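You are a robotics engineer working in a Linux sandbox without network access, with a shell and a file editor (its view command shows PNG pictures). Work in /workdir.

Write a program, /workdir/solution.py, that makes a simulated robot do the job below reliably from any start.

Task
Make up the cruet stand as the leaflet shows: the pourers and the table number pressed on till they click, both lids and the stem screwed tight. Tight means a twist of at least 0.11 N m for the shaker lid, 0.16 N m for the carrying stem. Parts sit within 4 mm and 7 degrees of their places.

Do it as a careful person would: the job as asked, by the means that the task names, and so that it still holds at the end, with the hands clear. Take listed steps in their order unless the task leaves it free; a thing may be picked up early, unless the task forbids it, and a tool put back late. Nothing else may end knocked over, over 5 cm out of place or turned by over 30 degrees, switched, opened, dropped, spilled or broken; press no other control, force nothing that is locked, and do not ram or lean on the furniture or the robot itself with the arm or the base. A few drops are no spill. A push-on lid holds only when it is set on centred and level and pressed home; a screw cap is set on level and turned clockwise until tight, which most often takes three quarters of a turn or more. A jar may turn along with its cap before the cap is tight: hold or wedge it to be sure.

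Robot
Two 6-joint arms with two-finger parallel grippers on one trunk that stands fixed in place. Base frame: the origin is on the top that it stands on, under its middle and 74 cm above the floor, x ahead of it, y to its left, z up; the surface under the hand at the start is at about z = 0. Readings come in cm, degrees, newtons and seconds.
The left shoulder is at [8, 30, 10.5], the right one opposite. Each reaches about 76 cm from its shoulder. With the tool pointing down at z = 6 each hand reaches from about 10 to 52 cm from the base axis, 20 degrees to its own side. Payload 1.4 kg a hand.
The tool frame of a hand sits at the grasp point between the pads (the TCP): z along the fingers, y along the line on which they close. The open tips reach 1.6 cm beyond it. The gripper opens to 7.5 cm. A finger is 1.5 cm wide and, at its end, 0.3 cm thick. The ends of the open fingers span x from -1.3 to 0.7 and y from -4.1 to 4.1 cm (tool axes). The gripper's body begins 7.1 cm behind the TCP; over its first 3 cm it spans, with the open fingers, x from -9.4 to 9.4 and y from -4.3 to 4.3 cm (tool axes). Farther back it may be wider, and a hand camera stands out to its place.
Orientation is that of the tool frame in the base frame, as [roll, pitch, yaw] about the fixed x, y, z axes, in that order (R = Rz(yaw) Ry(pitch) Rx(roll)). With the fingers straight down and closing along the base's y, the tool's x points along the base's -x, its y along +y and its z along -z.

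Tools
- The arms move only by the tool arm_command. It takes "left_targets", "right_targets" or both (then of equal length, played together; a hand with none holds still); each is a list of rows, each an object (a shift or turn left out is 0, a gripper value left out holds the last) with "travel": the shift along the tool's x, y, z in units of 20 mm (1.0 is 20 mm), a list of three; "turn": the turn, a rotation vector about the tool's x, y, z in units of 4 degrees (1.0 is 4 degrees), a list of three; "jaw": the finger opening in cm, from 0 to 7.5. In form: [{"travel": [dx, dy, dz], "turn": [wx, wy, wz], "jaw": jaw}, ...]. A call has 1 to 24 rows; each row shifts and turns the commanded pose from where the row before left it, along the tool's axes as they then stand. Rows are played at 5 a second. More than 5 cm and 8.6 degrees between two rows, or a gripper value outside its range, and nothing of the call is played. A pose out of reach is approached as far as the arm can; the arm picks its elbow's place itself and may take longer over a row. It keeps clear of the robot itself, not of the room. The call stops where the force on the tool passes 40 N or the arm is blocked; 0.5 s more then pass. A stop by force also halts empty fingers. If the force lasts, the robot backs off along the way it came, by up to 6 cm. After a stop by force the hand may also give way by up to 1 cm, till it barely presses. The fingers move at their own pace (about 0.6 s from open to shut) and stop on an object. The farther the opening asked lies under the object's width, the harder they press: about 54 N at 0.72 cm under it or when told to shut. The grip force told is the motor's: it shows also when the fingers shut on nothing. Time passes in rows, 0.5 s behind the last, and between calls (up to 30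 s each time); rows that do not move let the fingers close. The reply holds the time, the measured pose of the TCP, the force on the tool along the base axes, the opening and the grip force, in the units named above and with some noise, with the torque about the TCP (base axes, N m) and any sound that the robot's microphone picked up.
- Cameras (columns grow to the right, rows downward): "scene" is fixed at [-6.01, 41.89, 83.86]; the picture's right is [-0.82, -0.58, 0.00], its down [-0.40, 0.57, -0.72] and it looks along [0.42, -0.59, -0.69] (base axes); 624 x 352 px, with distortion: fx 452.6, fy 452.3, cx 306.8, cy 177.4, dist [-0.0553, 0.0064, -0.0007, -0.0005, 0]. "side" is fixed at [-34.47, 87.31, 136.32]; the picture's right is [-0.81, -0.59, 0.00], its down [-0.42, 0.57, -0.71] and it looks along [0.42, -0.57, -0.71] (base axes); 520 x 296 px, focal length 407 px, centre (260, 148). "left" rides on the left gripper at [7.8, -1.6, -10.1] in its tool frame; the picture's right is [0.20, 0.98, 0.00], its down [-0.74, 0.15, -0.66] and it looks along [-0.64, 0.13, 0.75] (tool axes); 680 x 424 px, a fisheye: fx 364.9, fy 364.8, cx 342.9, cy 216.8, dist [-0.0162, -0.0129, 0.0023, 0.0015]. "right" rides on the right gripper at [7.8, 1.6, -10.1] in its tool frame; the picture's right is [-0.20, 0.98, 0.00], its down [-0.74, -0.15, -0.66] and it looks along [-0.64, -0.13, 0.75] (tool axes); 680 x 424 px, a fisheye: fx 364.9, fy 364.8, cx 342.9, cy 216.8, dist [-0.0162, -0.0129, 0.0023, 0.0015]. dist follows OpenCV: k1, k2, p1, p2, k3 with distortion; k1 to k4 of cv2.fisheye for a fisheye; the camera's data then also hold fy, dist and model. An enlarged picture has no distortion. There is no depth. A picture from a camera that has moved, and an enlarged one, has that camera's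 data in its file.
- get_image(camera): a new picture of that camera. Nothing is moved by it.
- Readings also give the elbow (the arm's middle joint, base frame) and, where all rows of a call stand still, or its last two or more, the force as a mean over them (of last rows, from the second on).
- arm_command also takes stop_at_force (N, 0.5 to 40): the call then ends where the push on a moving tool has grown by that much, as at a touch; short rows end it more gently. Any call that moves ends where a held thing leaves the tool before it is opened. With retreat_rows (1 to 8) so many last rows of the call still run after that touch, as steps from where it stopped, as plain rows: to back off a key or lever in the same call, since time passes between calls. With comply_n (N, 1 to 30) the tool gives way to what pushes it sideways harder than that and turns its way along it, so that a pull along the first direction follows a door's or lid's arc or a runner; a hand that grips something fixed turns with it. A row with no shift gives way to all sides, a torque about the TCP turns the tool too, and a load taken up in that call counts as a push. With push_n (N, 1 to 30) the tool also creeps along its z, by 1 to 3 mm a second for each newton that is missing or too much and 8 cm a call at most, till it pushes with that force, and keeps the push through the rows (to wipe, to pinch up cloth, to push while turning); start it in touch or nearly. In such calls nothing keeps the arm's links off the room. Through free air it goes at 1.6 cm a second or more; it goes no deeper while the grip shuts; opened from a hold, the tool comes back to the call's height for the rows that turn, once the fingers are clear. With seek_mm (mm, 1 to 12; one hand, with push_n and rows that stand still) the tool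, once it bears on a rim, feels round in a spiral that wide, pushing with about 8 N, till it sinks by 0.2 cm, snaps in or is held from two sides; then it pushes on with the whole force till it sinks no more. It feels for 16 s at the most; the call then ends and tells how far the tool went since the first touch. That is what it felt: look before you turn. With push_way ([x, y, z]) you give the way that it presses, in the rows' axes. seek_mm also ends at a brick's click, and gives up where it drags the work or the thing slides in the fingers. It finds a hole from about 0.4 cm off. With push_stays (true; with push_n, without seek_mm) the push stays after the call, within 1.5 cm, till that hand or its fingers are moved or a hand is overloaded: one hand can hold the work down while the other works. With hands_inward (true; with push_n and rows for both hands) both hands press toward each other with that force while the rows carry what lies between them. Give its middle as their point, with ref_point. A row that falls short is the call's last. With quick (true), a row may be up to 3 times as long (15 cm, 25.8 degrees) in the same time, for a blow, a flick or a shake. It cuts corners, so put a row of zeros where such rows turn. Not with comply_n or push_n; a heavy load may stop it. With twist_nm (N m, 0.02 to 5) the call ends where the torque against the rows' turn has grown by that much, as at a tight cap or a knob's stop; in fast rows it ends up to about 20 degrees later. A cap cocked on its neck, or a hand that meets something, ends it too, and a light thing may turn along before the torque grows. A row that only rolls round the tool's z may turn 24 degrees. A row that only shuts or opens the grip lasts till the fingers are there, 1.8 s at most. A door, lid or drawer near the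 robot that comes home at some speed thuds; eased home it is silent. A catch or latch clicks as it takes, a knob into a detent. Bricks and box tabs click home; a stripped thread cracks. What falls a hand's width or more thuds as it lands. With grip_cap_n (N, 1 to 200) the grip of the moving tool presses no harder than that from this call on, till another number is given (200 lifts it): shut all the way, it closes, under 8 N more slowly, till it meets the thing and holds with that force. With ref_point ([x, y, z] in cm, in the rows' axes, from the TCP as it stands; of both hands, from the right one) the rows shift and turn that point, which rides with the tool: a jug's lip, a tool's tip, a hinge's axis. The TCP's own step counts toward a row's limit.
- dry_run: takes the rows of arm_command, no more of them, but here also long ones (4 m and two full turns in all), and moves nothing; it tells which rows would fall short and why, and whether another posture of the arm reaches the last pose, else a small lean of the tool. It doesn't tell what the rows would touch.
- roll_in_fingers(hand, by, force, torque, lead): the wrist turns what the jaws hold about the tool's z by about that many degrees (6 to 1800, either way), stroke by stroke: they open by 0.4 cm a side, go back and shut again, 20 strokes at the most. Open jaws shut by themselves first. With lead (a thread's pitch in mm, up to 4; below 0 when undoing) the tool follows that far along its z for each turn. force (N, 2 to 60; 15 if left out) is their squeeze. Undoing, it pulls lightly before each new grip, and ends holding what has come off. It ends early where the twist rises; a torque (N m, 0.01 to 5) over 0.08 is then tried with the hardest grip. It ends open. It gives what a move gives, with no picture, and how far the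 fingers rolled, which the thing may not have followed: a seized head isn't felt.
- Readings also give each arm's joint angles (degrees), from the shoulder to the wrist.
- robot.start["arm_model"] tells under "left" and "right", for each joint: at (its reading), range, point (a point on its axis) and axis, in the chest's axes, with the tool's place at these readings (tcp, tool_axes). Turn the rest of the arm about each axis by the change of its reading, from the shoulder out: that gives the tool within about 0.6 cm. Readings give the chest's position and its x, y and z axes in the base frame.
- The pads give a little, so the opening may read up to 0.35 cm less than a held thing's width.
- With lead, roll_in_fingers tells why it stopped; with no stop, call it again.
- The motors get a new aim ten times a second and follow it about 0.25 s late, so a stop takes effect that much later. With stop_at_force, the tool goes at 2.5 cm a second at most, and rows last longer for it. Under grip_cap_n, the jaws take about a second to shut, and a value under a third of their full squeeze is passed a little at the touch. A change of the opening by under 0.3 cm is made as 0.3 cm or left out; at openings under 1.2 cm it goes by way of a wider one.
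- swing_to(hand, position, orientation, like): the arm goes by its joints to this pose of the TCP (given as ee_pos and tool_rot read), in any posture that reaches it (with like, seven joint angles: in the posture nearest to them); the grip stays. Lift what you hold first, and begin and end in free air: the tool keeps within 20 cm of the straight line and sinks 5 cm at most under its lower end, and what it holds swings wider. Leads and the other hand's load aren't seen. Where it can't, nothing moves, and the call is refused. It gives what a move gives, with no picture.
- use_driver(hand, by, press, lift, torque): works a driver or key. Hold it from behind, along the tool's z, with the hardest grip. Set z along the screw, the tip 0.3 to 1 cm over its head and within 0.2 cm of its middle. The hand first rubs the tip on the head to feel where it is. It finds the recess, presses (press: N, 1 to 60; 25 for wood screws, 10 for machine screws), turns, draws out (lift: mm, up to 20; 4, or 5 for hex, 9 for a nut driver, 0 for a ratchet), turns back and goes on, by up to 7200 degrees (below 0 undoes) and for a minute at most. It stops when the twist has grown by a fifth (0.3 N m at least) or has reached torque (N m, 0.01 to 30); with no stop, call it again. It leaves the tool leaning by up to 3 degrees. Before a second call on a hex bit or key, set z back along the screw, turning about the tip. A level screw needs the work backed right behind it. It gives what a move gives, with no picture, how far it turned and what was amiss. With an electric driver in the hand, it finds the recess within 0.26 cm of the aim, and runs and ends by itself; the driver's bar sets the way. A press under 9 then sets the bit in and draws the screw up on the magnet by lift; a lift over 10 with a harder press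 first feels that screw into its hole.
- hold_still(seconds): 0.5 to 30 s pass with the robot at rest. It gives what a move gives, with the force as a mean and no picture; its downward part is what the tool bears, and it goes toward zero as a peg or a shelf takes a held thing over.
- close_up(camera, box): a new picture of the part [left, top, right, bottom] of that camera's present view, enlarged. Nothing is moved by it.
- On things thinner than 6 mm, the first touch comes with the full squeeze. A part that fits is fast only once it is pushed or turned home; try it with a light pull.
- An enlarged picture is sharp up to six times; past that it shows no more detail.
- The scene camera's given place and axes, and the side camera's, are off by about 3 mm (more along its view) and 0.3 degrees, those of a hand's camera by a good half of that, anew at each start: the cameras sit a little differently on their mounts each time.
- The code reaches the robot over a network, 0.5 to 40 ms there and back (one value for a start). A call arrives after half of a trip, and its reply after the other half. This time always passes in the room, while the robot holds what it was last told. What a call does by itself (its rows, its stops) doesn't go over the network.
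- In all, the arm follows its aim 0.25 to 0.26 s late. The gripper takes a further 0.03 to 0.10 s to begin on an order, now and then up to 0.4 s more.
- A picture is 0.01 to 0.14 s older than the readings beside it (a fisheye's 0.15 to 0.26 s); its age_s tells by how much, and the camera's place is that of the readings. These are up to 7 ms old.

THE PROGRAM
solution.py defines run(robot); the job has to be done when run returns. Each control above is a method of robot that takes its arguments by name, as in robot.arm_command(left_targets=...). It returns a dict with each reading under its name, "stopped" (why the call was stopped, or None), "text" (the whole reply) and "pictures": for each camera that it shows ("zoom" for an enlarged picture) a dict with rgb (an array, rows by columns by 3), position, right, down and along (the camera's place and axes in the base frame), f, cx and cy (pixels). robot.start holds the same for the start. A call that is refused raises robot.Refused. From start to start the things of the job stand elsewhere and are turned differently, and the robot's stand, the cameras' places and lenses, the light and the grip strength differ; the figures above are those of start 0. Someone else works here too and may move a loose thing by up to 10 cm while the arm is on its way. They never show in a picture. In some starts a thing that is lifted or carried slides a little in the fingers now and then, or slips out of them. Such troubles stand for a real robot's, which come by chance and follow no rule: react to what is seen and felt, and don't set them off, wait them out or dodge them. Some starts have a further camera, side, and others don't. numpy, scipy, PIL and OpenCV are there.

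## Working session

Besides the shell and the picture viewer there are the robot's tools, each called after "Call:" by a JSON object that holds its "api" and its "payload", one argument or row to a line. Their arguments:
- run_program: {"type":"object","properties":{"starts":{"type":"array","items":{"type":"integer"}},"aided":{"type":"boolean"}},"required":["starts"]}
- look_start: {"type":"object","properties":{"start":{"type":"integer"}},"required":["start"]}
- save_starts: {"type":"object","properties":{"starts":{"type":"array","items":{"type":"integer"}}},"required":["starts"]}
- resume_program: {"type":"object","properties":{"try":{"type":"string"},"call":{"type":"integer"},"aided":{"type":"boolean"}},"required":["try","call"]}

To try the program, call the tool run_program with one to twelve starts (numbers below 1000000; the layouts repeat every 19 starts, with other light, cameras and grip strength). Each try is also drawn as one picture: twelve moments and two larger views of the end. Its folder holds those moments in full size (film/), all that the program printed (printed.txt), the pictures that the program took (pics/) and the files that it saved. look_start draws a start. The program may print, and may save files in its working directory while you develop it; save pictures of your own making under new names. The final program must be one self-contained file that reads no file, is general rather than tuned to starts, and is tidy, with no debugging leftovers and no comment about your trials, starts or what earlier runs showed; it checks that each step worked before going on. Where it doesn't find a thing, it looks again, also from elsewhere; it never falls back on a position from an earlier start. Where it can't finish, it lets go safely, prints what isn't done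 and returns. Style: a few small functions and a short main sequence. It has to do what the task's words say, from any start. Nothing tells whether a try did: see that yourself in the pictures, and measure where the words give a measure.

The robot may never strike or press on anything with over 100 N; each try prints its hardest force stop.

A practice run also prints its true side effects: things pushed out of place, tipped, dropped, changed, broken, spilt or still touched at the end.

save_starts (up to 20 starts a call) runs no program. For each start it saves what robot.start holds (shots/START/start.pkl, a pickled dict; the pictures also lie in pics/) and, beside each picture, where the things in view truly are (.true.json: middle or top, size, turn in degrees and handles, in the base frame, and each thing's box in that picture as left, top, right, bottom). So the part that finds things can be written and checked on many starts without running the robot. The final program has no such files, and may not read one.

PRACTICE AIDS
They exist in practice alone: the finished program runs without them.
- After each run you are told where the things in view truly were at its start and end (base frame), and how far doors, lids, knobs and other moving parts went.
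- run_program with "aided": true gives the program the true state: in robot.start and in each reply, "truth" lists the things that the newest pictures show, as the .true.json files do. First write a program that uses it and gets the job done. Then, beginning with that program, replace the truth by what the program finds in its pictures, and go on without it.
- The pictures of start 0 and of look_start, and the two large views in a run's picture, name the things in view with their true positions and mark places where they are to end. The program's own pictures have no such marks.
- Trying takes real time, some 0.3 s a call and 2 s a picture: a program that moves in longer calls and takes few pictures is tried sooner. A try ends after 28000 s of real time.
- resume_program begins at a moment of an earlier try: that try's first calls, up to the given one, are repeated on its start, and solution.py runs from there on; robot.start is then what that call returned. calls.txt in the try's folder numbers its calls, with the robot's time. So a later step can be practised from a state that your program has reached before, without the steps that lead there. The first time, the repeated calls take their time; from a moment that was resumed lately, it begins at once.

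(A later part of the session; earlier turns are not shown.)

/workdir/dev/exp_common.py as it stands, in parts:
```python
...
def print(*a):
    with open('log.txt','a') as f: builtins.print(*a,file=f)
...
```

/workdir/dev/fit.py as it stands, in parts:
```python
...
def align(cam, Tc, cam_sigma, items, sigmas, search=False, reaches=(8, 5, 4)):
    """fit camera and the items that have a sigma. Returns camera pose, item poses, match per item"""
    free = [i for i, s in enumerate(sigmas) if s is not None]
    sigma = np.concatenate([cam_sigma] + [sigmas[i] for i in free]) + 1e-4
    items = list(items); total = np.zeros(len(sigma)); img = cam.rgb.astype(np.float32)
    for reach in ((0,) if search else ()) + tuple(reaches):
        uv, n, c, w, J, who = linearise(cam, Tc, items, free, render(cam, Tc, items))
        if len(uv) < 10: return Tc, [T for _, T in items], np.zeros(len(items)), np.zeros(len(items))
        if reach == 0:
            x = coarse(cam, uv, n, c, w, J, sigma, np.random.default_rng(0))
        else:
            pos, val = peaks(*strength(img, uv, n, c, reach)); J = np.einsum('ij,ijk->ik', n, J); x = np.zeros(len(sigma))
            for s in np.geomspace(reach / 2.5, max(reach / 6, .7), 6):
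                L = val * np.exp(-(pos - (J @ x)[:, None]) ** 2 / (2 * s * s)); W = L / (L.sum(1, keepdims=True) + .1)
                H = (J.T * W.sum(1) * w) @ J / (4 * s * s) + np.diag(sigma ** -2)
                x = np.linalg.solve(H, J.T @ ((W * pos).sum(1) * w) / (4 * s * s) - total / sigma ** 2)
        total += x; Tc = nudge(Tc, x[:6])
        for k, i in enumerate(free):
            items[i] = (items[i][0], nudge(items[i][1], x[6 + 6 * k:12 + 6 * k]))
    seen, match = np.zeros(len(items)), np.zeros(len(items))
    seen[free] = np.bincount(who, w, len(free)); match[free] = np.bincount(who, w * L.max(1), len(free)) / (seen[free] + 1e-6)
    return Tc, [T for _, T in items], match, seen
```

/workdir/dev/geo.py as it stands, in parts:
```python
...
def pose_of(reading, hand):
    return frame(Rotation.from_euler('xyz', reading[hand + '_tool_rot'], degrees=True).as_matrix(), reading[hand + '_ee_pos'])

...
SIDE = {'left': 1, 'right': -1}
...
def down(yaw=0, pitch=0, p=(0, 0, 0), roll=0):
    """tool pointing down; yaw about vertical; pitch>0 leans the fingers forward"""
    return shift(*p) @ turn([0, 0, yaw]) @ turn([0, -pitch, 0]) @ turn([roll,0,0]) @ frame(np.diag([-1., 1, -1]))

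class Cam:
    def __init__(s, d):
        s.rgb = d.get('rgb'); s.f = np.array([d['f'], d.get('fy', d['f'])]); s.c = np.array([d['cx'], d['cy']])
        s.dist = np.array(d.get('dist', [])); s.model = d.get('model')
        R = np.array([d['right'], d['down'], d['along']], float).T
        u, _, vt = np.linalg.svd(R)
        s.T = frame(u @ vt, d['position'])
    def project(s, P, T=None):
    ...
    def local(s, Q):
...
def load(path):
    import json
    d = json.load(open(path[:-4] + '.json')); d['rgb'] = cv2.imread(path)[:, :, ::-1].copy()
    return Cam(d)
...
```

View /workdir/pics/jaws.png

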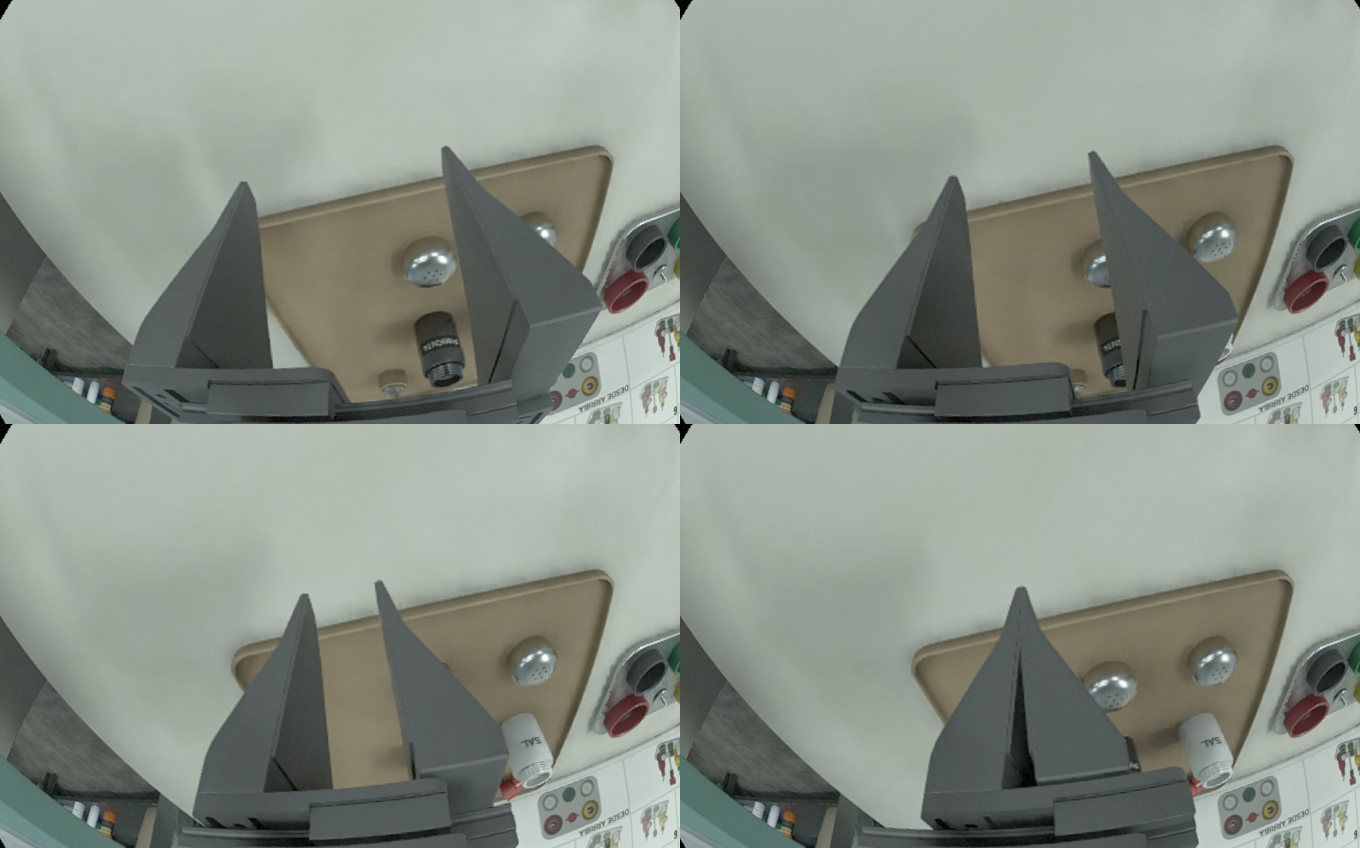

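```bash
mkdir -p /workdir/src; cd /workdir/src
cat > m1_geo.py <<'E'
"""Make up a cruet stand with two arms.

One Kalman filter holds the poses of all things and cameras and the errors of both arms. It is fed by fitting the
outlines of the parts' models to pictures. Grasps and paths are planned against the same models.
Lengths are in cm, angles in degrees, poses are 4 x 4 matrices, and every part's frame sits at its foot, z up.
"""
import itertools
from collections import namedtuple
from functools import partial

import cv2
import numpy as np
from scipy.sparse.csgraph import dijkstra
from scipy.spatial.distance import cdist
from scipy.spatial.transform import Rotation


class Trouble(Exception):
    """A step did not work."""


# ---------------------------------------------------------------- geometry

inv = np.linalg.inv
length = partial(np.linalg.norm, axis=-1)
X, Y, Z = np.eye(3)


def unit(v):
    return v / (length(v)[..., None] + 1e-12)


def frame(axes, at=(0, 0, 0)):
    T = np.zeros(np.broadcast_shapes(np.shape(axes)[:-2], np.shape(at)[:-1]) + (4, 4))
    T[..., :3, :3], T[..., :3, 3], T[..., 3, 3] = axes, at, 1
    return T


def pose(turn=(0, 0, 0), at=(0, 0, 0)):
    axes = Rotation.from_rotvec(np.reshape(turn, (-1, 3)), degrees=True).as_matrix()
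    return frame(axes.reshape(np.shape(turn) + (3,)), at)


def shift(x=0.0, y=0.0, z=0.0):
    return frame(np.eye(3), np.stack(np.broadcast_arrays(x, y, z), -1))


def spin(axis, angle):
    return pose(np.multiply.outer(angle, axis))


def nudge(T, step):
    return T @ pose(step[..., :3], step[..., 3:])


def change(A, B):
    """The turn and shift, in A's axes, that take A to B."""
    D = inv(A) @ B
    turn = Rotation.from_matrix(D[..., :3, :3].reshape(-1, 3, 3)).as_rotvec(degrees=True)
    return np.concatenate([turn.reshape(D.shape[:-2] + (3,)), D[..., :3, 3]], -1)


def apply(T, points):
    return np.asarray(points) @ T[:3, :3].T + T[:3, 3]


def adjoint(T):
    """Maps a small turn and shift in T's own axes to the frame that T is given in."""
    R = T[:3, :3]
    return np.block([[R, np.zeros((3, 3))], [np.radians(np.cross(T[:3, 3], R.T).T), R]])


def tilt(T):
    return np.degrees(np.arccos(np.clip(T[..., 2, 2], -1, 1)))


def heading(v):
    return np.degrees(np.arctan2(v[..., 1], v[..., 0]))


def leaning(yaw, lean):
    """A tool whose fingers point down, leant towards the compass direction yaw."""
    return spin(Z, yaw) @ spin(Y, 180 - np.asarray(lean))


# ---------------------------------------------------------------- kinematics

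LINKS = np.array([[0, 0, 0], [2, 0, 0], [0, 0, 26.4], [24.5, 0, 6], [7.4, 0, 0], [0, 0, 0]])
AXES = np.array([Z, Y, Y, Y, Z, X])
FLANGE = pose(90 * Y, (16.63, 0, -4.4))
LOW = np.array([-115, -88, -75, -88, -88, -118])
HIGH = np.array([115, 118, 85, 88, 88, 118])


def forward(base, q):
    """Frames of the six links and of the tool."""
    frames = [shift(*base)]
    for i in range(6):
        frames.append(frames[-1] @ pose(q[..., i, None] * AXES[i], LINKS[i]))
    return frames[1:] + [frames[-1] @ FLANGE]


def inverse(base, T):
    """Joint angles for tool poses; the arm is stretched where they lie out of reach."""
    T = T @ inv(FLANGE)
    wrist, d = T[..., :3, 3] - base, T[..., :3, 0]
    out = unit(wrist * [1, 1, 0])
    across = np.cross(Z, out)
    pitch = np.arctan2(-d[..., 2], np.sum(d * out, -1))
    r = length(wrist[..., :2]) - LINKS[1, 0] - LINKS[4, 0] * np.cos(pitch)
    z = wrist[..., 2] + LINKS[4, 0] * np.sin(pitch)
    a, b, c = length(LINKS[2]), length(LINKS[3]), np.hypot(r, z)
    upper = np.arctan2(z, r) + np.arccos(np.clip((a * a + c * c - b * b) / (2 * a * c), -1, 1))
    fore = np.arctan2(z - a * np.sin(upper), r - a * np.cos(upper)) - np.arctan2(LINKS[3, 2], LINKS[3, 0])
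    top = np.sin(pitch)[..., None] * out + np.cos(pitch)[..., None] * Z
    roll = np.arctan2(np.sum(T[..., :3, 1] * top, -1), np.sum(T[..., :3, 2] * top, -1))
    return np.degrees(np.stack([np.arctan2(out[..., 1], out[..., 0]), np.pi / 2 - upper, upper - fore - np.pi / 2,
                                pitch + fore, np.arcsin(np.clip(np.sum(d * across, -1), -1, 1)), roll], -1))


def joint_room(q):
    return np.minimum(q - LOW, HIGH - q).min(-1)


E
cat > m2_shapes.py <<'E'
# ---------------------------------------------------------------- models of the things

# How the logarithms of red, green and blue change when a thing of that colour is entered across its outline.
COLOURS = dict(plain=(0, 0, 0), steel=(0, 0, 0), plate=(0, 0, 0), yellow=(.5, .5, -1), red=(1, -1, 0), green=(-1, 1, 0),
               white=(.33, .33, .33), black=(-.33, -.33, -.33), wood=(.6, -1, -.3), tray=(0, -.3, -.7), hand=(0, 0, 0))
POLARITY = np.array(list(COLOURS.values()), np.float32)

Mesh = namedtuple('Mesh', 'quads normals quad_colours edges edge_colours')
Solid = namedtuple('Solid', 'radius low high x y half_x half_y wall', defaults=(0, 0, 0, 0, None))
Grip = namedtuple('Grip', 'height depth width yaws', defaults=(np.arange(0, 360, 15),))
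Shape = namedtuple('Shape', 'mesh solids grip', defaults=(None,))


def loft(colour, rings, T=np.eye(4), step=0.5):
    """Faces and edges of the surface through anticlockwise rings, listed from the bottom over the outside to the top."""
    rings = apply(T, rings)
    V = np.concatenate([np.linspace(a, b, int(length(b - a).max() / step) + 1, endpoint=False)
                        for a, b in zip(rings, rings[1:])] + [rings[-1:]])
    W = np.roll(V, -1, 1)
    quads = np.stack([V[:-1], W[:-1], W[1:], V[1:]], 2)
    n = unit(np.cross(quads[:, :, 2] - quads[:, :, 0], quads[:, :, 3] - quads[:, :, 1]))
    edges = np.concatenate([np.stack([V[1:-1], W[1:-1], n[:-1], n[1:]], 2).reshape(-1, 4, 3),
                            np.stack([V[:-1], V[1:], n, np.roll(n, 1, 1)], 2).reshape(-1, 4, 3)])
    edges = edges[(length(edges[:, 0] - edges[:, 1]) > 1e-3) & (np.sum(edges[:, 2] * edges[:, 3], 1) < .99999)]
    c = list(COLOURS).index(colour)
    return Mesh(quads.reshape(-1, 4, 3), n.reshape(-1, 3), np.full(n[..., 0].size, c), edges, np.full(len(edges), c))


def lathe(colour, profile, T=np.eye(4), sides=32):
    a = np.arange(sides) * 2 * np.pi / sides
    circle = np.c_[np.cos(a), np.sin(a), 0 * a] * 2 / (1 + np.cos(np.pi / sides))
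    return loft(colour, [r * circle + z * Z for r, z in profile], T)


def ring(colour, inner, outer, low, high, at):
    return lathe(colour, [(inner, low), (outer, low), (outer, high), (inner, high), (inner, low)], shift(*at))


def slab(colour, half_x, half_y, profile, T=np.eye(4), step=0.5):
    """A rectangle swept with a profile of (corner radius, height); a radius of None closes the surface."""
    corners = np.array([[1, 1], [-1, 1], [-1, -1], [1, -1], [1, 1]]) * [half_x, half_y]
    centres, angles = [], []
    for k, (a, b) in enumerate(zip(corners, corners[1:])):
        side = np.linspace(a, b, int(length(b - a) / step) + 1, endpoint=False)
        centres += [a] * 6 + list(side)
        angles += list(np.linspace(k, k + 1, 6, endpoint=False)) + [k + 1] * len(side)
    centres, angles = np.c_[centres, np.zeros(len(centres))], np.array(angles) * np.pi / 2
    outward = np.c_[np.cos(angles), np.sin(angles), 0 * angles]
    return loft(colour, [(0 * centres if r is None else centres + r * outward) + z * Z for r, z in profile], T, 2 * step)


def merge(*meshes):
    return Mesh(*map(np.concatenate, zip(*meshes)))


def cruet(colour):
    profile = [(0, 0), (2.21, 0), (2.4, .21), (2.4, 6.1), (2.14, 7.2), (1.6, 8), (1.28, 8.8), (1.15, 9.6), (1.15, 10.6),
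               (.85, 10.6), (.85, 8), (0, 8)]
    return Shape(lathe(colour, profile), [Solid(2.4, 0, 7.3), Solid(1.7, 0, 8.7), Solid(1.15, 0, 10.6)], Grip(5.2, .3, 4.8))


def shaker(colour):
    profile = [(0, 0), (1.72, 0), (1.9, .21), (1.9, 4.6), (1.7, 5), (1.42, 5.01), (1.42, 6), (1.2, 6), (1.2, 5), (0, 5)]
    return Shape(lathe(colour, profile), [Solid(1.9, 0, 5), Solid(1.45, 0, 6)], Grip(3.7, .7, 3.8))


def tray(sockets, radius, height):
    mesh = merge(slab('tray', 14.3, 11.8, [(None, 0), (1.7, 0), (1.7, 1.2), (1.3, 1.2), (1.3, .4), (None, .4)], step=1),
                 *[ring('tray', radius - .35, radius, .4, height, at) for at in sockets])
    solids = [Solid(1.7, 0, .4, 0, 0, 14.3, 11.8), Solid(1.5, 0, 1.2, 0, 0, 14.3, 11.8, .2)]
    return Shape(mesh, solids + [Solid(radius, 0, height, *at) for at in sockets])


def finger(side):
    """A finger whose pad lies in the plane y = 0."""
    sections = [(-6.3, -9.4, .4, 2.4), (-5.1, -9.4, .35, 2.4), (-3.4, -5.6, .25, 1.6), (-2, -4.2, .15, 1.1),
                (0, -2.2, 0, .55), (1.6, -.4, 0, .3)]
    rings = []
    for z, back, inner, outer in sections:
        low, high = sorted([side * inner, side * outer])
        corners = np.array([[.7, low, z], [.7, high, z], [back, high, z], [back, low, z], [.7, low, z]])
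        rings.append(np.concatenate([np.linspace(a, b, n, endpoint=False)
                                     for a, b, n in zip(corners, corners[1:], (2, 10, 2, 10))]))
    return loft('hand', rings + [0 * rings[-1] + rings[-1].mean(0)])


RINGS = dict(yellow=(3, 6.2, 2.55), red=(3, -6.2, 2.55), white=(-3.8, 6.2, 2.05), black=(-3.8, -6.2, 2.05),
             green=(-4, 0, 1.75))
STUD = (3, 0)
STAND = Shape(
    merge(slab('plate', 4.1, 7.1, [(None, 0), (2.9, 0), (2.9, .5), (None, .5)]),
          lathe('steel', [(1.1, .5), (1.1, 1), (.35, 1), (.35, 2.6), (0, 2.6)], shift(*STUD), 20),
          *[ring(colour, r, r + .35, .5, 2.1, (x, y)) for colour, (x, y, r) in RINGS.items()]),
    [Solid(2.9, 0, .5, 0, 0, 4.1, 7.1), Solid(.35, 0, 2.6, *STUD)]
    + [Solid(r + .17, 0, 2.1, x, y, wall=.17) for x, y, r in RINGS.values()])
HOLDER = Shape(
    merge(lathe('green', [(0, 0), (1.45, 0), (1.6, .2), (1.6, 4.4), (1.27, 4.4), (1.27, 3), (0, 3)]),
          lathe('plain', [(0, 3), (1.15, 3), (1.15, 6.5), (0, 6.5)], sides=12)),
    [Solid(1.6, 0, 4.4), Solid(1.2, 0, 6.6)], Grip(3.6, .8, 3.2))
LID = Shape(
    lathe('steel', [(0, 0), (1.9, 0), (1.9, 1), (1.76, 1.4), (1.53, 1.7), (.8, 1.87), (0, 1.9)]),
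    [Solid(1.9, 0, 1.9)], Grip(.75, 1.2, 3.8))
STEM = Shape(
    merge(lathe('steel', [(0, 0), (1.15, 0), (1.15, 1.9), (.49, 2.45), (.49, 9.9)]),
          lathe('wood', [(0, 9.9), (1.05, 9.9), (1.4, 10.4), (1.4, 12.7), (1.05, 13.1), (0, 13.1)]),
          lathe('steel', [(.38, 13.1), (.38, 14.1), (.25, 14.3), (0, 14.3)], sides=20)),
    [Solid(1.15, 0, 2.2), Solid(.5, 0, 14.3), Solid(1.4, 9.9, 13.1)], Grip(11.5, .3, 2.8))
POURER = Shape(
    merge(lathe('black', [(0, 0), (.65, 0), (.76, .3), (.76, 1.45), (1.25, 1.451), (1.25, 2.45), (0, 2.5)]),
          lathe('steel', [(.26, 2.5), (.26, 4.2), (0, 4.2)], sides=16),
          lathe('steel', [(0, 0), (.26, 0), (.26, 1.5), (0, 1.5)], pose(-27 * Y, 4.2 * Z), 16)),
    [Solid(.76, 0, 2), Solid(1.25, 1.45, 2.5), Solid(.7, 2, 5.6)], Grip(2, 1.1, 2.5))
NUMBER = Shape(
    merge(lathe('red', [(0, 0), (1.2, 0), (1.2, 1.5), (.9, 1.64), (0, 1.64)]),
          slab('red', .16, 2.15, [(None, 1.64), (.05, 1.64), (.05, 5), (None, 5)])),
    [Solid(1.2, 0, 1.6), Solid(.05, 1.6, 5, 0, 0, .16, 2.15)], Grip(2.5, 1.1, 4.4, np.array([0, 180])))
POURER_SOCKETS, STEM_SOCKETS = [(-1, 5), (-1, -6)], [(9, -6)]
CRUET_TRAY, SHAKER_TRAY = tray(POURER_SOCKETS, 1.2, 1.8), tray(STEM_SOCKETS, 1.55, 2.2)
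LEAFLET = Shape(slab('white', .1, 21, [(None, 0), (.02, 0), (.02, 30), (None, 30)], step=1),
                [Solid(.1, 0, 30, 0, 0, .2, 21)])
FINGERS = {side: finger(side) for side in (-1, 1)}


def row_of_balls(start, end, radius):
    return np.c_[np.linspace(start, end, n := int(length(np.subtract(end, start)) / max(radius, .6)) + 2), [radius] * n]


# Balls (x, y, z, radius) that fill a finger, the rest of the hand, and the links that carry it.
FINGER_BALLS = np.concatenate([row_of_balls((.7 - r, r, z), (back + r, r, z), r) for z, back, r in [
    (1.45, -.45, .15), (.8, -1.3, .22), (0, -2.2, .28), (-1, -3.2, .42), (-2, -4.2, .55), (-3.4, -5.6, .8),
    (-5.3, -9.4, 1.2)]])
HAND_BALLS = np.concatenate(
    [row_of_balls((x, -3.2, -7.8), (x, 3.2, -7.8), 1.4) for x in (-.7, -3.2, -5.6, -8.1)]
    + [row_of_balls((-4.4, 0, -11), (-4.4, 0, -17), 3.1), row_of_balls((-8.2, -2, -9.8), (-8.2, 2, -9.8), 1.4),
       row_of_balls((-1, 0, -11.5), (7, 0, -11.5), 1.5)])
LINK_BALLS = {0: row_of_balls((0, 0, -7), (0, 0, 0), 5), 1: row_of_balls((0, 0, 0), (0, 0, 26.4), 4.5),
              2: row_of_balls((3, 0, 5), (24.5, 0, 6), 4), 3: row_of_balls((7.4, 0, 0), (7.4, 0, 7), 3.5)}


E
cat > m3_see.py <<'E'
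# ---------------------------------------------------------------- pictures

class Picture:
    """A picture with its lens."""

    def __init__(self, data):
        self.rgb = data['rgb'].astype(np.float32)
        self.size = np.array(self.rgb.shape[1::-1])
        self.focal = np.array([data['f'], data.get('fy', data['f'])])
        self.centre = np.array([data['cx'], data['cy']])
        self.model, self.dist = data.get('model'), data.get('dist')
        u, _, vt = np.linalg.svd(np.array([data['right'], data['down'], data['along']]).T)
        self.given = frame(u @ vt, data['position'])

    def project(self, Q):
        """Pixels of points in the camera's frame."""
        if self.model == 'fisheye':
            r = length(Q[..., :2]) + 1e-9
            angle = np.minimum(np.arctan2(r, Q[..., 2]), 1.4)
            xy = Q[..., :2] * (angle * np.polyval(np.r_[self.dist[::-1], 1], angle ** 2) / r)[..., None]
        else:
            xy = np.clip(Q[..., :2] / np.maximum(Q[..., 2:], 1e-3), -1.5, 1.5)
            if self.model:
                k1, k2, p1, p2, k3 = self.dist
                r2 = np.sum(xy * xy, -1, keepdims=True)
                xy = xy * (np.polyval([k3, k2, k1, 1], r2) + 2 * xy @ [[p2], [p1]]) + r2 * [p2, p1]
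        return xy * self.focal + self.centre

    def inside(self, uv, border=0):
        return ((uv > border) & (uv < self.size - 1 - border)).all(-1)

    def pixel(self, uv):
        """Index of the nearest pixels."""
        uv = np.clip(uv + .5, 0, self.size - 1).astype(int)
        return uv[..., 1], uv[..., 0]

    def render(self, placed, balls):
        """Distance and colour per pixel of (mesh, pose) pairs and of balls, all in the camera's frame."""
        outlines, far, colours = [], [], []
        for mesh, T in placed:
            front = np.sum((inv(T)[:3, 3] - mesh.quads[:, 0]) * mesh.normals, 1) > 0
            Q = apply(T, mesh.quads[front])
            uv = self.project(Q)
            shown = (Q[..., 2].min(1) > 1) & (uv.max(1) > 0).all(1) & (uv.min(1) < self.size).all(1)
            outlines += list(uv[shown])
            far += list(length(Q[shown].mean(1)))
            colours += list(mesh.quad_colours[front][shown])
        balls = balls[balls[:, 2] > balls[:, 3]]
        across = unit(np.cross(balls[:, :3], Y))
        rim = balls[:, None, :3] + 1.1 * balls[:, None, 3:] * np.stack(
            [np.cos(a) * across + np.sin(a) * np.cross(unit(balls[:, :3]), across) for a in np.arange(10) * np.pi / 5], 1)
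        outlines += list(self.project(rim))
        far += list(length(balls[:, :3]) - balls[:, 3])
        face = np.full(self.rgb.shape[:2], -1, np.int32)
        for k in np.argsort(far)[::-1].tolist():
            cv2.fillConvexPoly(face, np.rint(outlines[k] * 16).astype(np.int32), k, 8, 4)
        return np.append(far, 1e3)[face], np.array(colours + [0] * len(balls) + [-1])[face]

    def outline(self, mesh, T, rendered):
        """The visible outline of a mesh: its points, their pixels, outward normals, colours and weights."""
        E = mesh.edges
        middle = (E[:, 0] + E[:, 1]) / 2
        sight = inv(T)[:3, 3] - middle
        keep = (np.sum(sight * E[:, 2], 1) * np.sum(sight * E[:, 3], 1) < 0) & (mesh.edge_colours > 0)
        E, points, colours = E[keep], middle[keep], mesh.edge_colours[keep]
        Q = apply(T, points)
        uv, far = self.project(Q), length(Q)
        along = self.project(apply(T, E[:, 1])) - self.project(apply(T, E[:, 0]))
        normals = unit(along[:, ::-1] * [1, -1])
        outward = self.project(apply(T, points + .01 * (E[:, 2] + E[:, 3]))) - uv
        normals *= np.sign(np.sum(normals * outward, 1))[:, None]
        depth, colour = rendered
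        outer, inner = self.pixel(uv + 2.5 * normals), self.pixel(uv - 1.5 * normals)
        keep = ((Q[:, 2] > 2) & self.inside(uv, 6) & (depth[outer] > far - .45) & (depth[inner] > far - 2)
                & (colour[inner] == colours) & ((colour[outer] != colours) | (depth[outer] > far + 3)))
        return points[keep], uv[keep], normals[keep], colours[keep], np.minimum(length(along)[keep] / 4, 1.5)

    def motion(self, T, points):
        """Pixels that points of a body move per degree and per cm of the body's own turn and shift."""
        steps = np.concatenate([np.radians(np.cross(np.eye(3)[:, None], points)), np.eye(3)[:, None] + 0 * points])
        return np.moveaxis(self.project(apply(T, points + steps / 1e3)) - self.project(apply(T, points)), 0, -1) * 1e3

    def edges(self, uv, normals, colours, reach):
        """Offsets along the normals, and strengths, of the four likeliest edges of the right colour at each point."""
        offsets = np.arange(-reach - 2, reach + 2.01, .5)
        profile = 0
        for aside in (-1.5, 0, 1.5):
            at = ((uv + aside * normals[:, ::-1] * [1, -1])[:, None] + offsets[:, None] * normals[:, None])
            profile += cv2.remap(self.rgb, at.astype(np.float32), None, cv2.INTER_CUBIC, None, cv2.BORDER_REPLICATE) / 3
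        root = np.sqrt(np.maximum(profile, 0) + 12)
        steep = length(profile[:, 2:-6] - profile[:, 6:-2]) / (2 * root[:, 4:-4].mean(2))
        step, polarity = 2 * np.log(root[:, :-8] / root[:, 8:]), POLARITY[colours][:, None]
        agrees = np.sum(step * polarity, 2) / (length(step) * length(polarity) + .02)
        gate = np.where(polarity.any(2), np.clip(4 * agrees, 0, 1), 1)[:, 1:-1]
        a, b, c = steep[:, :-2], steep[:, 1:-1], steep[:, 2:]
        where = offsets[5:-5] + .5 * np.clip(.5 * (a - c) / np.minimum(a - 2 * b + c, -1e-6), -.5, .5)
        strength = np.where((b > a) & (b >= c), gate * b * b / (b * b + 1.44), 0)
        best = np.argsort(-strength, 1)[:, :4]
        return np.take_along_axis(where, best, 1), np.take_along_axis(strength, best, 1)

    def contrast(self, uv, normals, colours, gap):
        """From -0.3 to 1: how well the colour steps across the outline at each point."""
        if not hasattr(self, 'tints'):
            weights = np.where(POLARITY.any(1)[:, None], POLARITY, .33)
            self.tints = np.log(cv2.GaussianBlur(self.rgb, (0, 0), 1.2) + 12) @ weights.T
        step = self.tints[self.pixel(uv - gap * normals) + (colours,)] - self.tints[self.pixel(uv + gap * normals) + (colours,)]
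        return np.maximum(np.tanh(4 * np.where(POLARITY[colours].any(-1), step, np.abs(step))), -.3) * self.inside(uv)


def search(picture, uv, normals, colours, weights, motion):
    """Try out the main ways in which an outline may be off. Gives the best offset, and what stays free after it."""
    rng = np.random.default_rng(0)
    some = rng.choice(len(uv), min(len(uv), 300), False, weights / weights.sum())
    uv, normals, colours, motion = uv[some], normals[some], colours[some], motion[some]
    _, spread, ways = np.linalg.svd(np.concatenate(motion) / np.sqrt(len(uv)), full_matrices=False)
    count = min(np.sum(spread > 1), 8) if spread[0] > 2.5 else 0
    spread, ways = spread[:count], ways[:count]
    best = np.zeros((1, count))
    if count:
        tries = rng.normal(size=(2500, count)) * 1.2
        for pixels, gap in (3, 4), (2, 3), (1.2, 2.5), (.7, 2), (0, 2):
            moved = uv + np.moveaxis(motion @ ways.T @ tries.T, 2, 0)
            score = picture.contrast(moved, normals, colours, gap).mean(1) - .004 * np.sum(tries ** 2, 1)
            best = tries[np.argsort(-score)[:30]]
            tries = np.r_[best, np.repeat(best, 20, 0) + rng.normal(size=(600, count)) * np.minimum(pixels / spread, .5)]
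    return best[0] @ ways, np.eye(motion.shape[2]) - ways.T * np.maximum(1 - 1.5 / spread, 0) @ ways


def fit(picture, placed, others, balls, root):
    """Fit (mesh, pose) pairs to a picture. Each has seven unknowns, turn, shift and swelling, which are root @ u
    with u of unit variance. Gives u, what the picture tells of it, and each mesh's share of found outline."""
    roots = root.reshape(len(placed), 7, -1)
    u, trust = np.zeros(len(root)), np.ones(len(placed))
    for reach in 0, 8, 5, 4:
        now = [(mesh, nudge(T, (r @ u)[:6])) for (mesh, T), r in zip(placed, roots)]
        rendered = picture.render(now + others, balls)
        lines = [picture.outline(mesh, T, rendered) for mesh, T in now]
        motion = np.concatenate([picture.motion(T, line[0]) @ r[:6] for (_, T), line, r in zip(now, lines, roots)])
        _, uv, normals, colours, weights = map(np.concatenate, zip(*lines))
        owner = np.repeat(np.arange(len(lines)), [len(line[0]) for line in lines])
        seen = np.bincount(owner, weights, len(placed))
        if len(uv) < 10:
            return 0 * u, np.zeros_like(root), 0 * seen, 0 * seen
        if reach == 0:
            free = np.eye(len(u))
            for group in [owner >= 0] + [owner == k for k in np.argsort(-seen) if seen[k] > 8]:
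                step, rest = search(picture, (uv + motion @ u)[group], normals[group], colours[group], weights[group],
                                    motion[group] @ free)
                u, free = u + free @ step, free @ rest
            continue
        offsets, strengths = picture.edges(uv, normals, colours, reach)
        rows = np.einsum('ij,ijk->ik', normals, motion) + roots[owner, 6]
        offsets += (rows @ u - roots[owner, 6] @ u)[:, None]
        for blur in np.geomspace(reach / 2.5, max(reach / 6, .7), 6):
            likely = strengths * np.exp(-.5 * ((offsets - (rows @ u)[:, None]) / blur) ** 2)
            share = likely / (likely.sum(1, keepdims=True) + .1) * (weights * trust[owner])[:, None] / (2 * blur) ** 2
            told = rows.T * share.sum(1) @ rows
            u = np.linalg.solve(told + np.eye(len(u)), rows.T @ np.sum(share * offsets, 1))
        found = np.bincount(owner, weights * likely.max(1), len(placed)) / (seen + 1e-6)
        trust = np.clip(found * 10 - 1.2, 0, 1) * np.clip(seen / 10 - .5, 0, 1) if reach < 8 else trust
    return u, told, found, seen


E
cd /workdir/dev; cat > t.py <<'E'
import pickle,time
exec(open('geo.py').read()); old_ik=ik; OldCam=Cam; oapply=apply
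for m in('m1_geo','m2_shapes','m3_see'): exec(open(f'../src/{m}.py').read())
st=pickle.load(open('../shots/0/start.pkl','rb'))
for h in('left','right'):
    T=pose_of(st,h); b=np.array([6,30*SIDE[h],10.5]); q=inverse(b,T); print(q,old_ik(h,T),np.abs(forward(b,q)[-1]-T).max())
rng=np.random.default_rng(0); Q=rng.uniform([-80,-20,-70,-85,-85,-115],[80,80,60,85,85,115],(1000,6)); T=forward(b,Q)[-1]; print(np.mean(np.abs(inverse(b,T)-Q).max(1)<1e-6))
print(leaning(0,30)-down(0,30))
for c in('scene','right','side'):
    p=Picture(st['pictures'][c]); o=OldCam(st['pictures'][c]); P=rng.normal(size=(50,3))*[5,3,1]+[0,0,20]; print(np.abs(p.project(P)-o.local(P)).max())
print(len(FINGER_BALLS),len(HAND_BALLS),[len(v) for v in LINK_BALLS.values()],[len(s.mesh.quads) for s in(STAND,STEM,CRUET_TRAY,LEAFLET,NUMBER)])
E
python t.py
```

```text
[ -0.35  25.6  -13.12  78.22  -0.4   -0.35] [ 0.35 25.6  76.88 78.22 89.6   0.35] 1.2434497875801753e-14
[-58.98   1.4   13.63  74.22  -0.69 -58.69] [-58.98   1.4  103.63  74.22  90.69 -58.69] 1.4210854715202004e-14
0.983
[[0. 0. 0. 0.]
 [0. 0. 0. 0.]
 [0. 0. 0. 0.]
 [0. 0. 0. 0.]]
1.1368683772161603e-13
2.842170943040401e-14
0.0
42 38 [3, 7, 7, 4] [4680, 1348, 3632, 4256, 760]
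```

```bash
cd /workdir/dev; cat > lib.py <<'E'
import pickle,time,json,glob,sys
for m in('m1_geo','m2_shapes','m3_see'): exec(open(f'/workdir/src/{m}.py').read())
np.set_printoptions(precision=2, suppress=True, linewidth=170)
def read_pose(r,h): return frame(Rotation.from_euler('xyz',r[h+'_tool_rot'],degrees=True).as_matrix(),r[h+'_ee_pos'])
NOB=np.zeros((0,4))
def draw(p,placed,others=[],balls=NOB,scale=2,gamma=.7):
    R=p.render(placed+others,balls)
    im=cv2.resize((255*(p.rgb[:,:,::-1]/255)**gamma).astype(np.uint8),None,fx=scale,fy=scale,interpolation=cv2.INTER_CUBIC)
    for m,T in placed:
        for u in (p.outline(m,T,R)[1]+.5)*scale-.5: cv2.circle(im,tuple(np.rint(u*16).astype(int).tolist()),14,(255,255,0),-1,cv2.LINE_AA,4)
    return im
def start(s): return pickle.load(open(f'/workdir/shots/{s}/start.pkl','rb'))
def things(s):
    out={}
    for f in sorted(glob.glob(f'/workdir/shots/{s}/pics/*.true.json')):
        for t in json.load(open(f))['things']:
            if 'size' in t: out[(t['name'],tuple(t['centre']))]=t
    return list(out.values())
E
cat > t.py <<'E'
exec(open('lib.py').read())
L=pickle.load(open('../runs/007_start6/log.pkl','rb')); ims=[]
for e in [e for e in L if e['tag']=='jaw'][:4]:
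    h=e['hand']; p=Picture(e['pic']); C=inv(p.given)@read_pose(e['read'],h); j=e['read'][h+'_grip_width']
    ims.append(draw(p,[(FINGERS[s],C@shift(y=s*j/2)) for s in(-1,1)],scale=1.5,gamma=.5)[170:,130:950])
cv2.imwrite('../pics/a.png',np.vstack([np.hstack(ims[:2]),np.hstack(ims[2:4])]))
E
python t.py
```

```text
(no output)
```

View /workdir/pics/a.png

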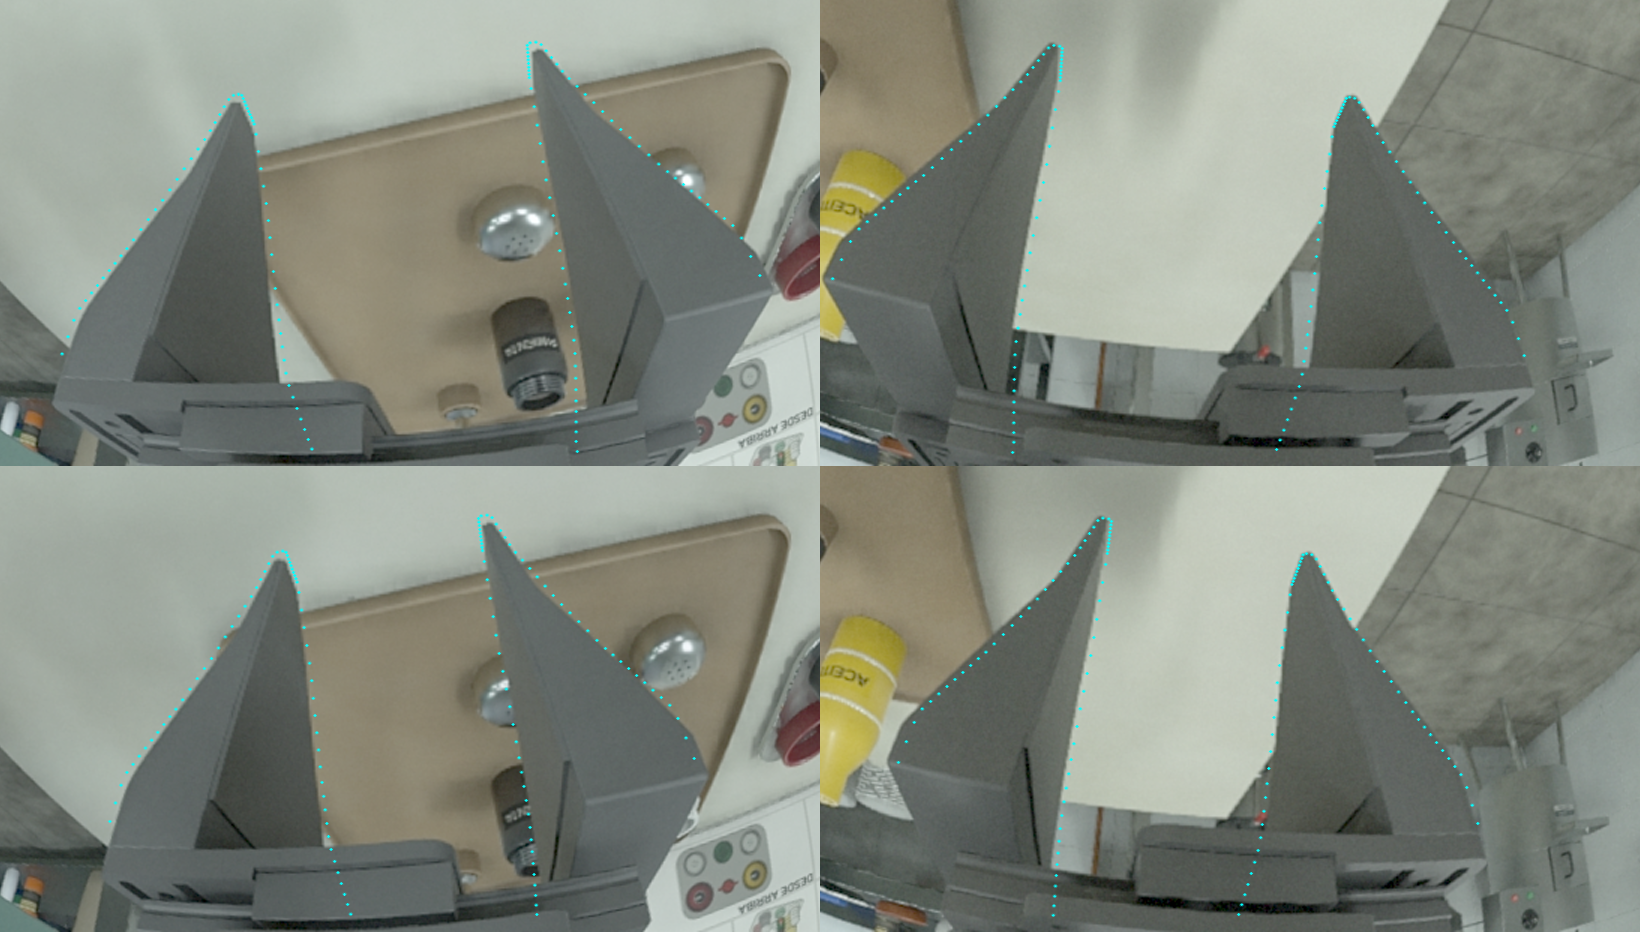

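```bash
cd /workdir/dev; cat > shapefit.py <<'E'
from scipy.spatial import cKDTree
def shapefit(build,p0,sig,views,root_of,others_of=lambda v:[],iters=4,reach=6):
    """build(p)-> list of meshes; views: list of (picture,[poses]); root_of(view)-> root matrix"""
    p=np.array(p0,float)
    for it in range(iters):
        ms=build(p); mid=lambda m:(m.edges[:,0]+m.edges[:,1])/2
        D=[]
        for k in range(len(p)):
            m2=build(p+1e-5*np.eye(len(p))[k]); D.append([(mid(b)-mid(a))/1e-5 if len(a.edges)==len(b.edges) else 0*mid(a) for a,b in zip(ms,m2)])
        trees=[cKDTree(mid(m)) for m in ms]; H=np.diag(1/np.array(sig)**2); g=-(p-p0)/np.array(sig)**2; res=[];us=[];fs=[]
        for v in views:
            pic,Ts=v[:2]; root=root_of(v); placed=list(zip(ms,Ts)); oth=others_of(v)
            u,_,found,seen=fit(pic,placed,oth,NOB,root); roots=root.reshape(len(ms),7,-1); us.append(u); fs.append(found.mean())
            now=[(m,nudge(T,(r@u)[:6])) for (m,T),r in zip(placed,roots)]; R=pic.render(now+oth,NOB); A=[];B=[];y=[];W=[]
            for i,(m,T) in enumerate(now):
                P,uv,n,c,w=pic.outline(m,T,R)
                if len(P)<5: continue
                J=np.einsum('ij,ijk->ik',n,pic.motion(T,P)); idx=trees[i].query(P)[1]
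                off,st=pic.edges(uv,n,c,reach); sw=roots[i,6]@u; l=st*np.exp(-.5*((off-sw)/(reach/2.5))**2); k=l.argmax(1); r=np.arange(len(k))
                A.append(np.stack([np.sum(J[:,3:]*d[i][idx],1) for d in D],1)); B.append(J@roots[i,:6]+roots[i,6]); y.append(off[r,k]-sw); W.append(w*l[r,k]/(l[r,k]+.1)/4)
            if not A: continue
            A,B,y,W=map(np.concatenate,(A,B,y,W)); res.append(np.sqrt((W*y*y).sum()/W.sum()))
            M=inv(B.T*W@B+np.eye(len(u))); C=A.T*W@B
            H+=A.T*W@A-C@M@C.T; g+=A.T@(W*y)-C@M@(B.T@(W*y)-u)
        p+=np.linalg.solve(H,g); print(it,'rms',np.mean(res).round(2),'found',np.mean(fs).round(2),'mean u',np.mean(us,0)[:7],'sd',np.std(us,0)[:7])
    print(p); print(np.sqrt(np.diag(inv(H)))); return p
E
cat > t.py <<'E'
exec(open('lib.py').read()); exec(open('shapefit.py').read())
def fing(side,p):
    zs=[-5.1+p[0],-3.4,-2,-.2+p[1],1.6+p[2]]; P=p[3:].reshape(5,4); rings=[]
    for z,(front,back,inner,outer) in zip([-6.3]+zs,[P[0]]+list(P)):
        low, high = sorted([side * inner, side * outer])
        corners = np.array([[front, low, z], [front, high, z], [back, high, z], [back, low, z], [front, low, z]])
        rings.append(np.concatenate([np.linspace(a, b, n, endpoint=False) for a, b, n in zip(corners, corners[1:], (2, 10, 2, 10))]))
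    return loft('hand', rings + [0 * rings[-1] + rings[-1].mean(0)])
p0=np.r_[0,0,0, .7,-9.4,.35,2.4, .7,-5.6,.25,1.6, .7,-4.2,.15,1.1, .7,-2.3,0,.58, .7,-.4,0,.3]
sig=np.r_[.3,.3,.02, [.1,.3,.2,.2]*3,.1,.3,.02,.2, .03,.3,.01,.1]
views=[]
for s in range(19):
    st=start(s)
    for h in('left','right'):
        p=Picture(st['pictures'][h]); C=inv(p.given)@read_pose(st,h); views.append((p,[C@shift(y=k*3.75) for k in(-1,1)],C))
L=pickle.load(open('../runs/007_start6/log.pkl','rb'))
for e in [e for e in L if e['tag']=='jaw'][2:]:
    h=e['hand']; p=Picture(e['pic']); C=inv(p.given)@read_pose(e['read'],h); j=e['read'][h+'_grip_width']; views.append((p,[C@shift(y=k*j/2) for k in(-1,1)],C))
def root_of(v):
    r=np.zeros((14,14))
    for i,T in enumerate(v[1]): r[7*i:7*i+6,:6]=adjoint(inv(T))*[.17,.17,.17,.12,.12,.2]; r[7*i+6,6]=.3
    return r
BAR=slab('plain',1,4.3,[(None,-8.8),(.1,-8.8),(.1,-5.8),(None,-5.8)],shift(.3))
p=shapefit(lambda p:[fing(-1,p),fing(1,p)],p0,sig,views,root_of,lambda v:[(BAR,v[2])],5)
print(p[3:].reshape(5,4))
ims=[]
for v in [views[0],views[3],views[-6],views[-3]]:
    placed=[(fing(s,p),T) for s,T in zip((-1,1),v[1])]; root=root_of(v); u=fit(v[0],placed,[(BAR,v[2])],NOB,root)[0]
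    ims.append(draw(v[0],[(m,nudge(T,(r@u)[:6])) for (m,T),r in zip(placed,root.reshape(2,7,-1))],[(BAR,v[2])],scale=1.5,gamma=.5)[170:,130:950])
cv2.imwrite('../pics/a.png',np.vstack([np.hstack(ims[:2]),np.hstack(ims[2:4])]))
E
time python t.py
```

```text
0 rms 1.24 found 0.41 mean u [-1.32 -0.28 -0.48 -0.21  0.17 -0.49 -1.17] sd [0.37 0.35 0.62 0.63 0.86 0.96 0.28]
1 rms 0.66 found 0.65 mean u [-0.16 -0.36 -0.42 -0.2   0.37 -0.32  0.04] sd [0.36 0.36 0.59 0.63 0.89 0.99 0.27]
2 rms 0.64 found 0.66 mean u [-0.14 -0.36 -0.44 -0.2   0.35 -0.25  0.07] sd [0.33 0.36 0.6  0.63 0.89 0.99 0.28]
3 rms 0.62 found 0.67 mean u [-0.15 -0.37 -0.44 -0.2   0.38 -0.3   0.03] sd [0.32 0.36 0.6  0.63 0.89 0.98 0.29]
4 rms 0.62 found 0.67 mean u [-0.13 -0.37 -0.44 -0.2   0.39 -0.28  0.01] sd [0.31 0.36 0.6  0.63 0.9  0.98 0.3 ]
[-0.01 -0.82 -0.04  0.46 -9.4   0.19  2.59  0.76 -5.47  0.2   1.61  0.67 -3.74  0.17  1.1   0.7  -2.65  0.04  0.7   0.67 -0.52  0.    0.27]
[0.03 0.06 0.02 0.03 0.3  0.03 0.02 0.03 0.28 0.04 0.03 0.03 0.09 0.02 0.03 0.03 0.06 0.01 0.02 0.02 0.03 0.01 0.01]
[[ 0.46 -9.4   0.19  2.59]
 [ 0.76 -5.47  0.2   1.61]
 [ 0.67 -3.74  0.17  1.1 ]
 [ 0.7  -2.65  0.04  0.7 ]
 [ 0.67 -0.52  0.    0.27]]
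real	0m18.866s
user	0m16.675s
sys	0m2.215s
```

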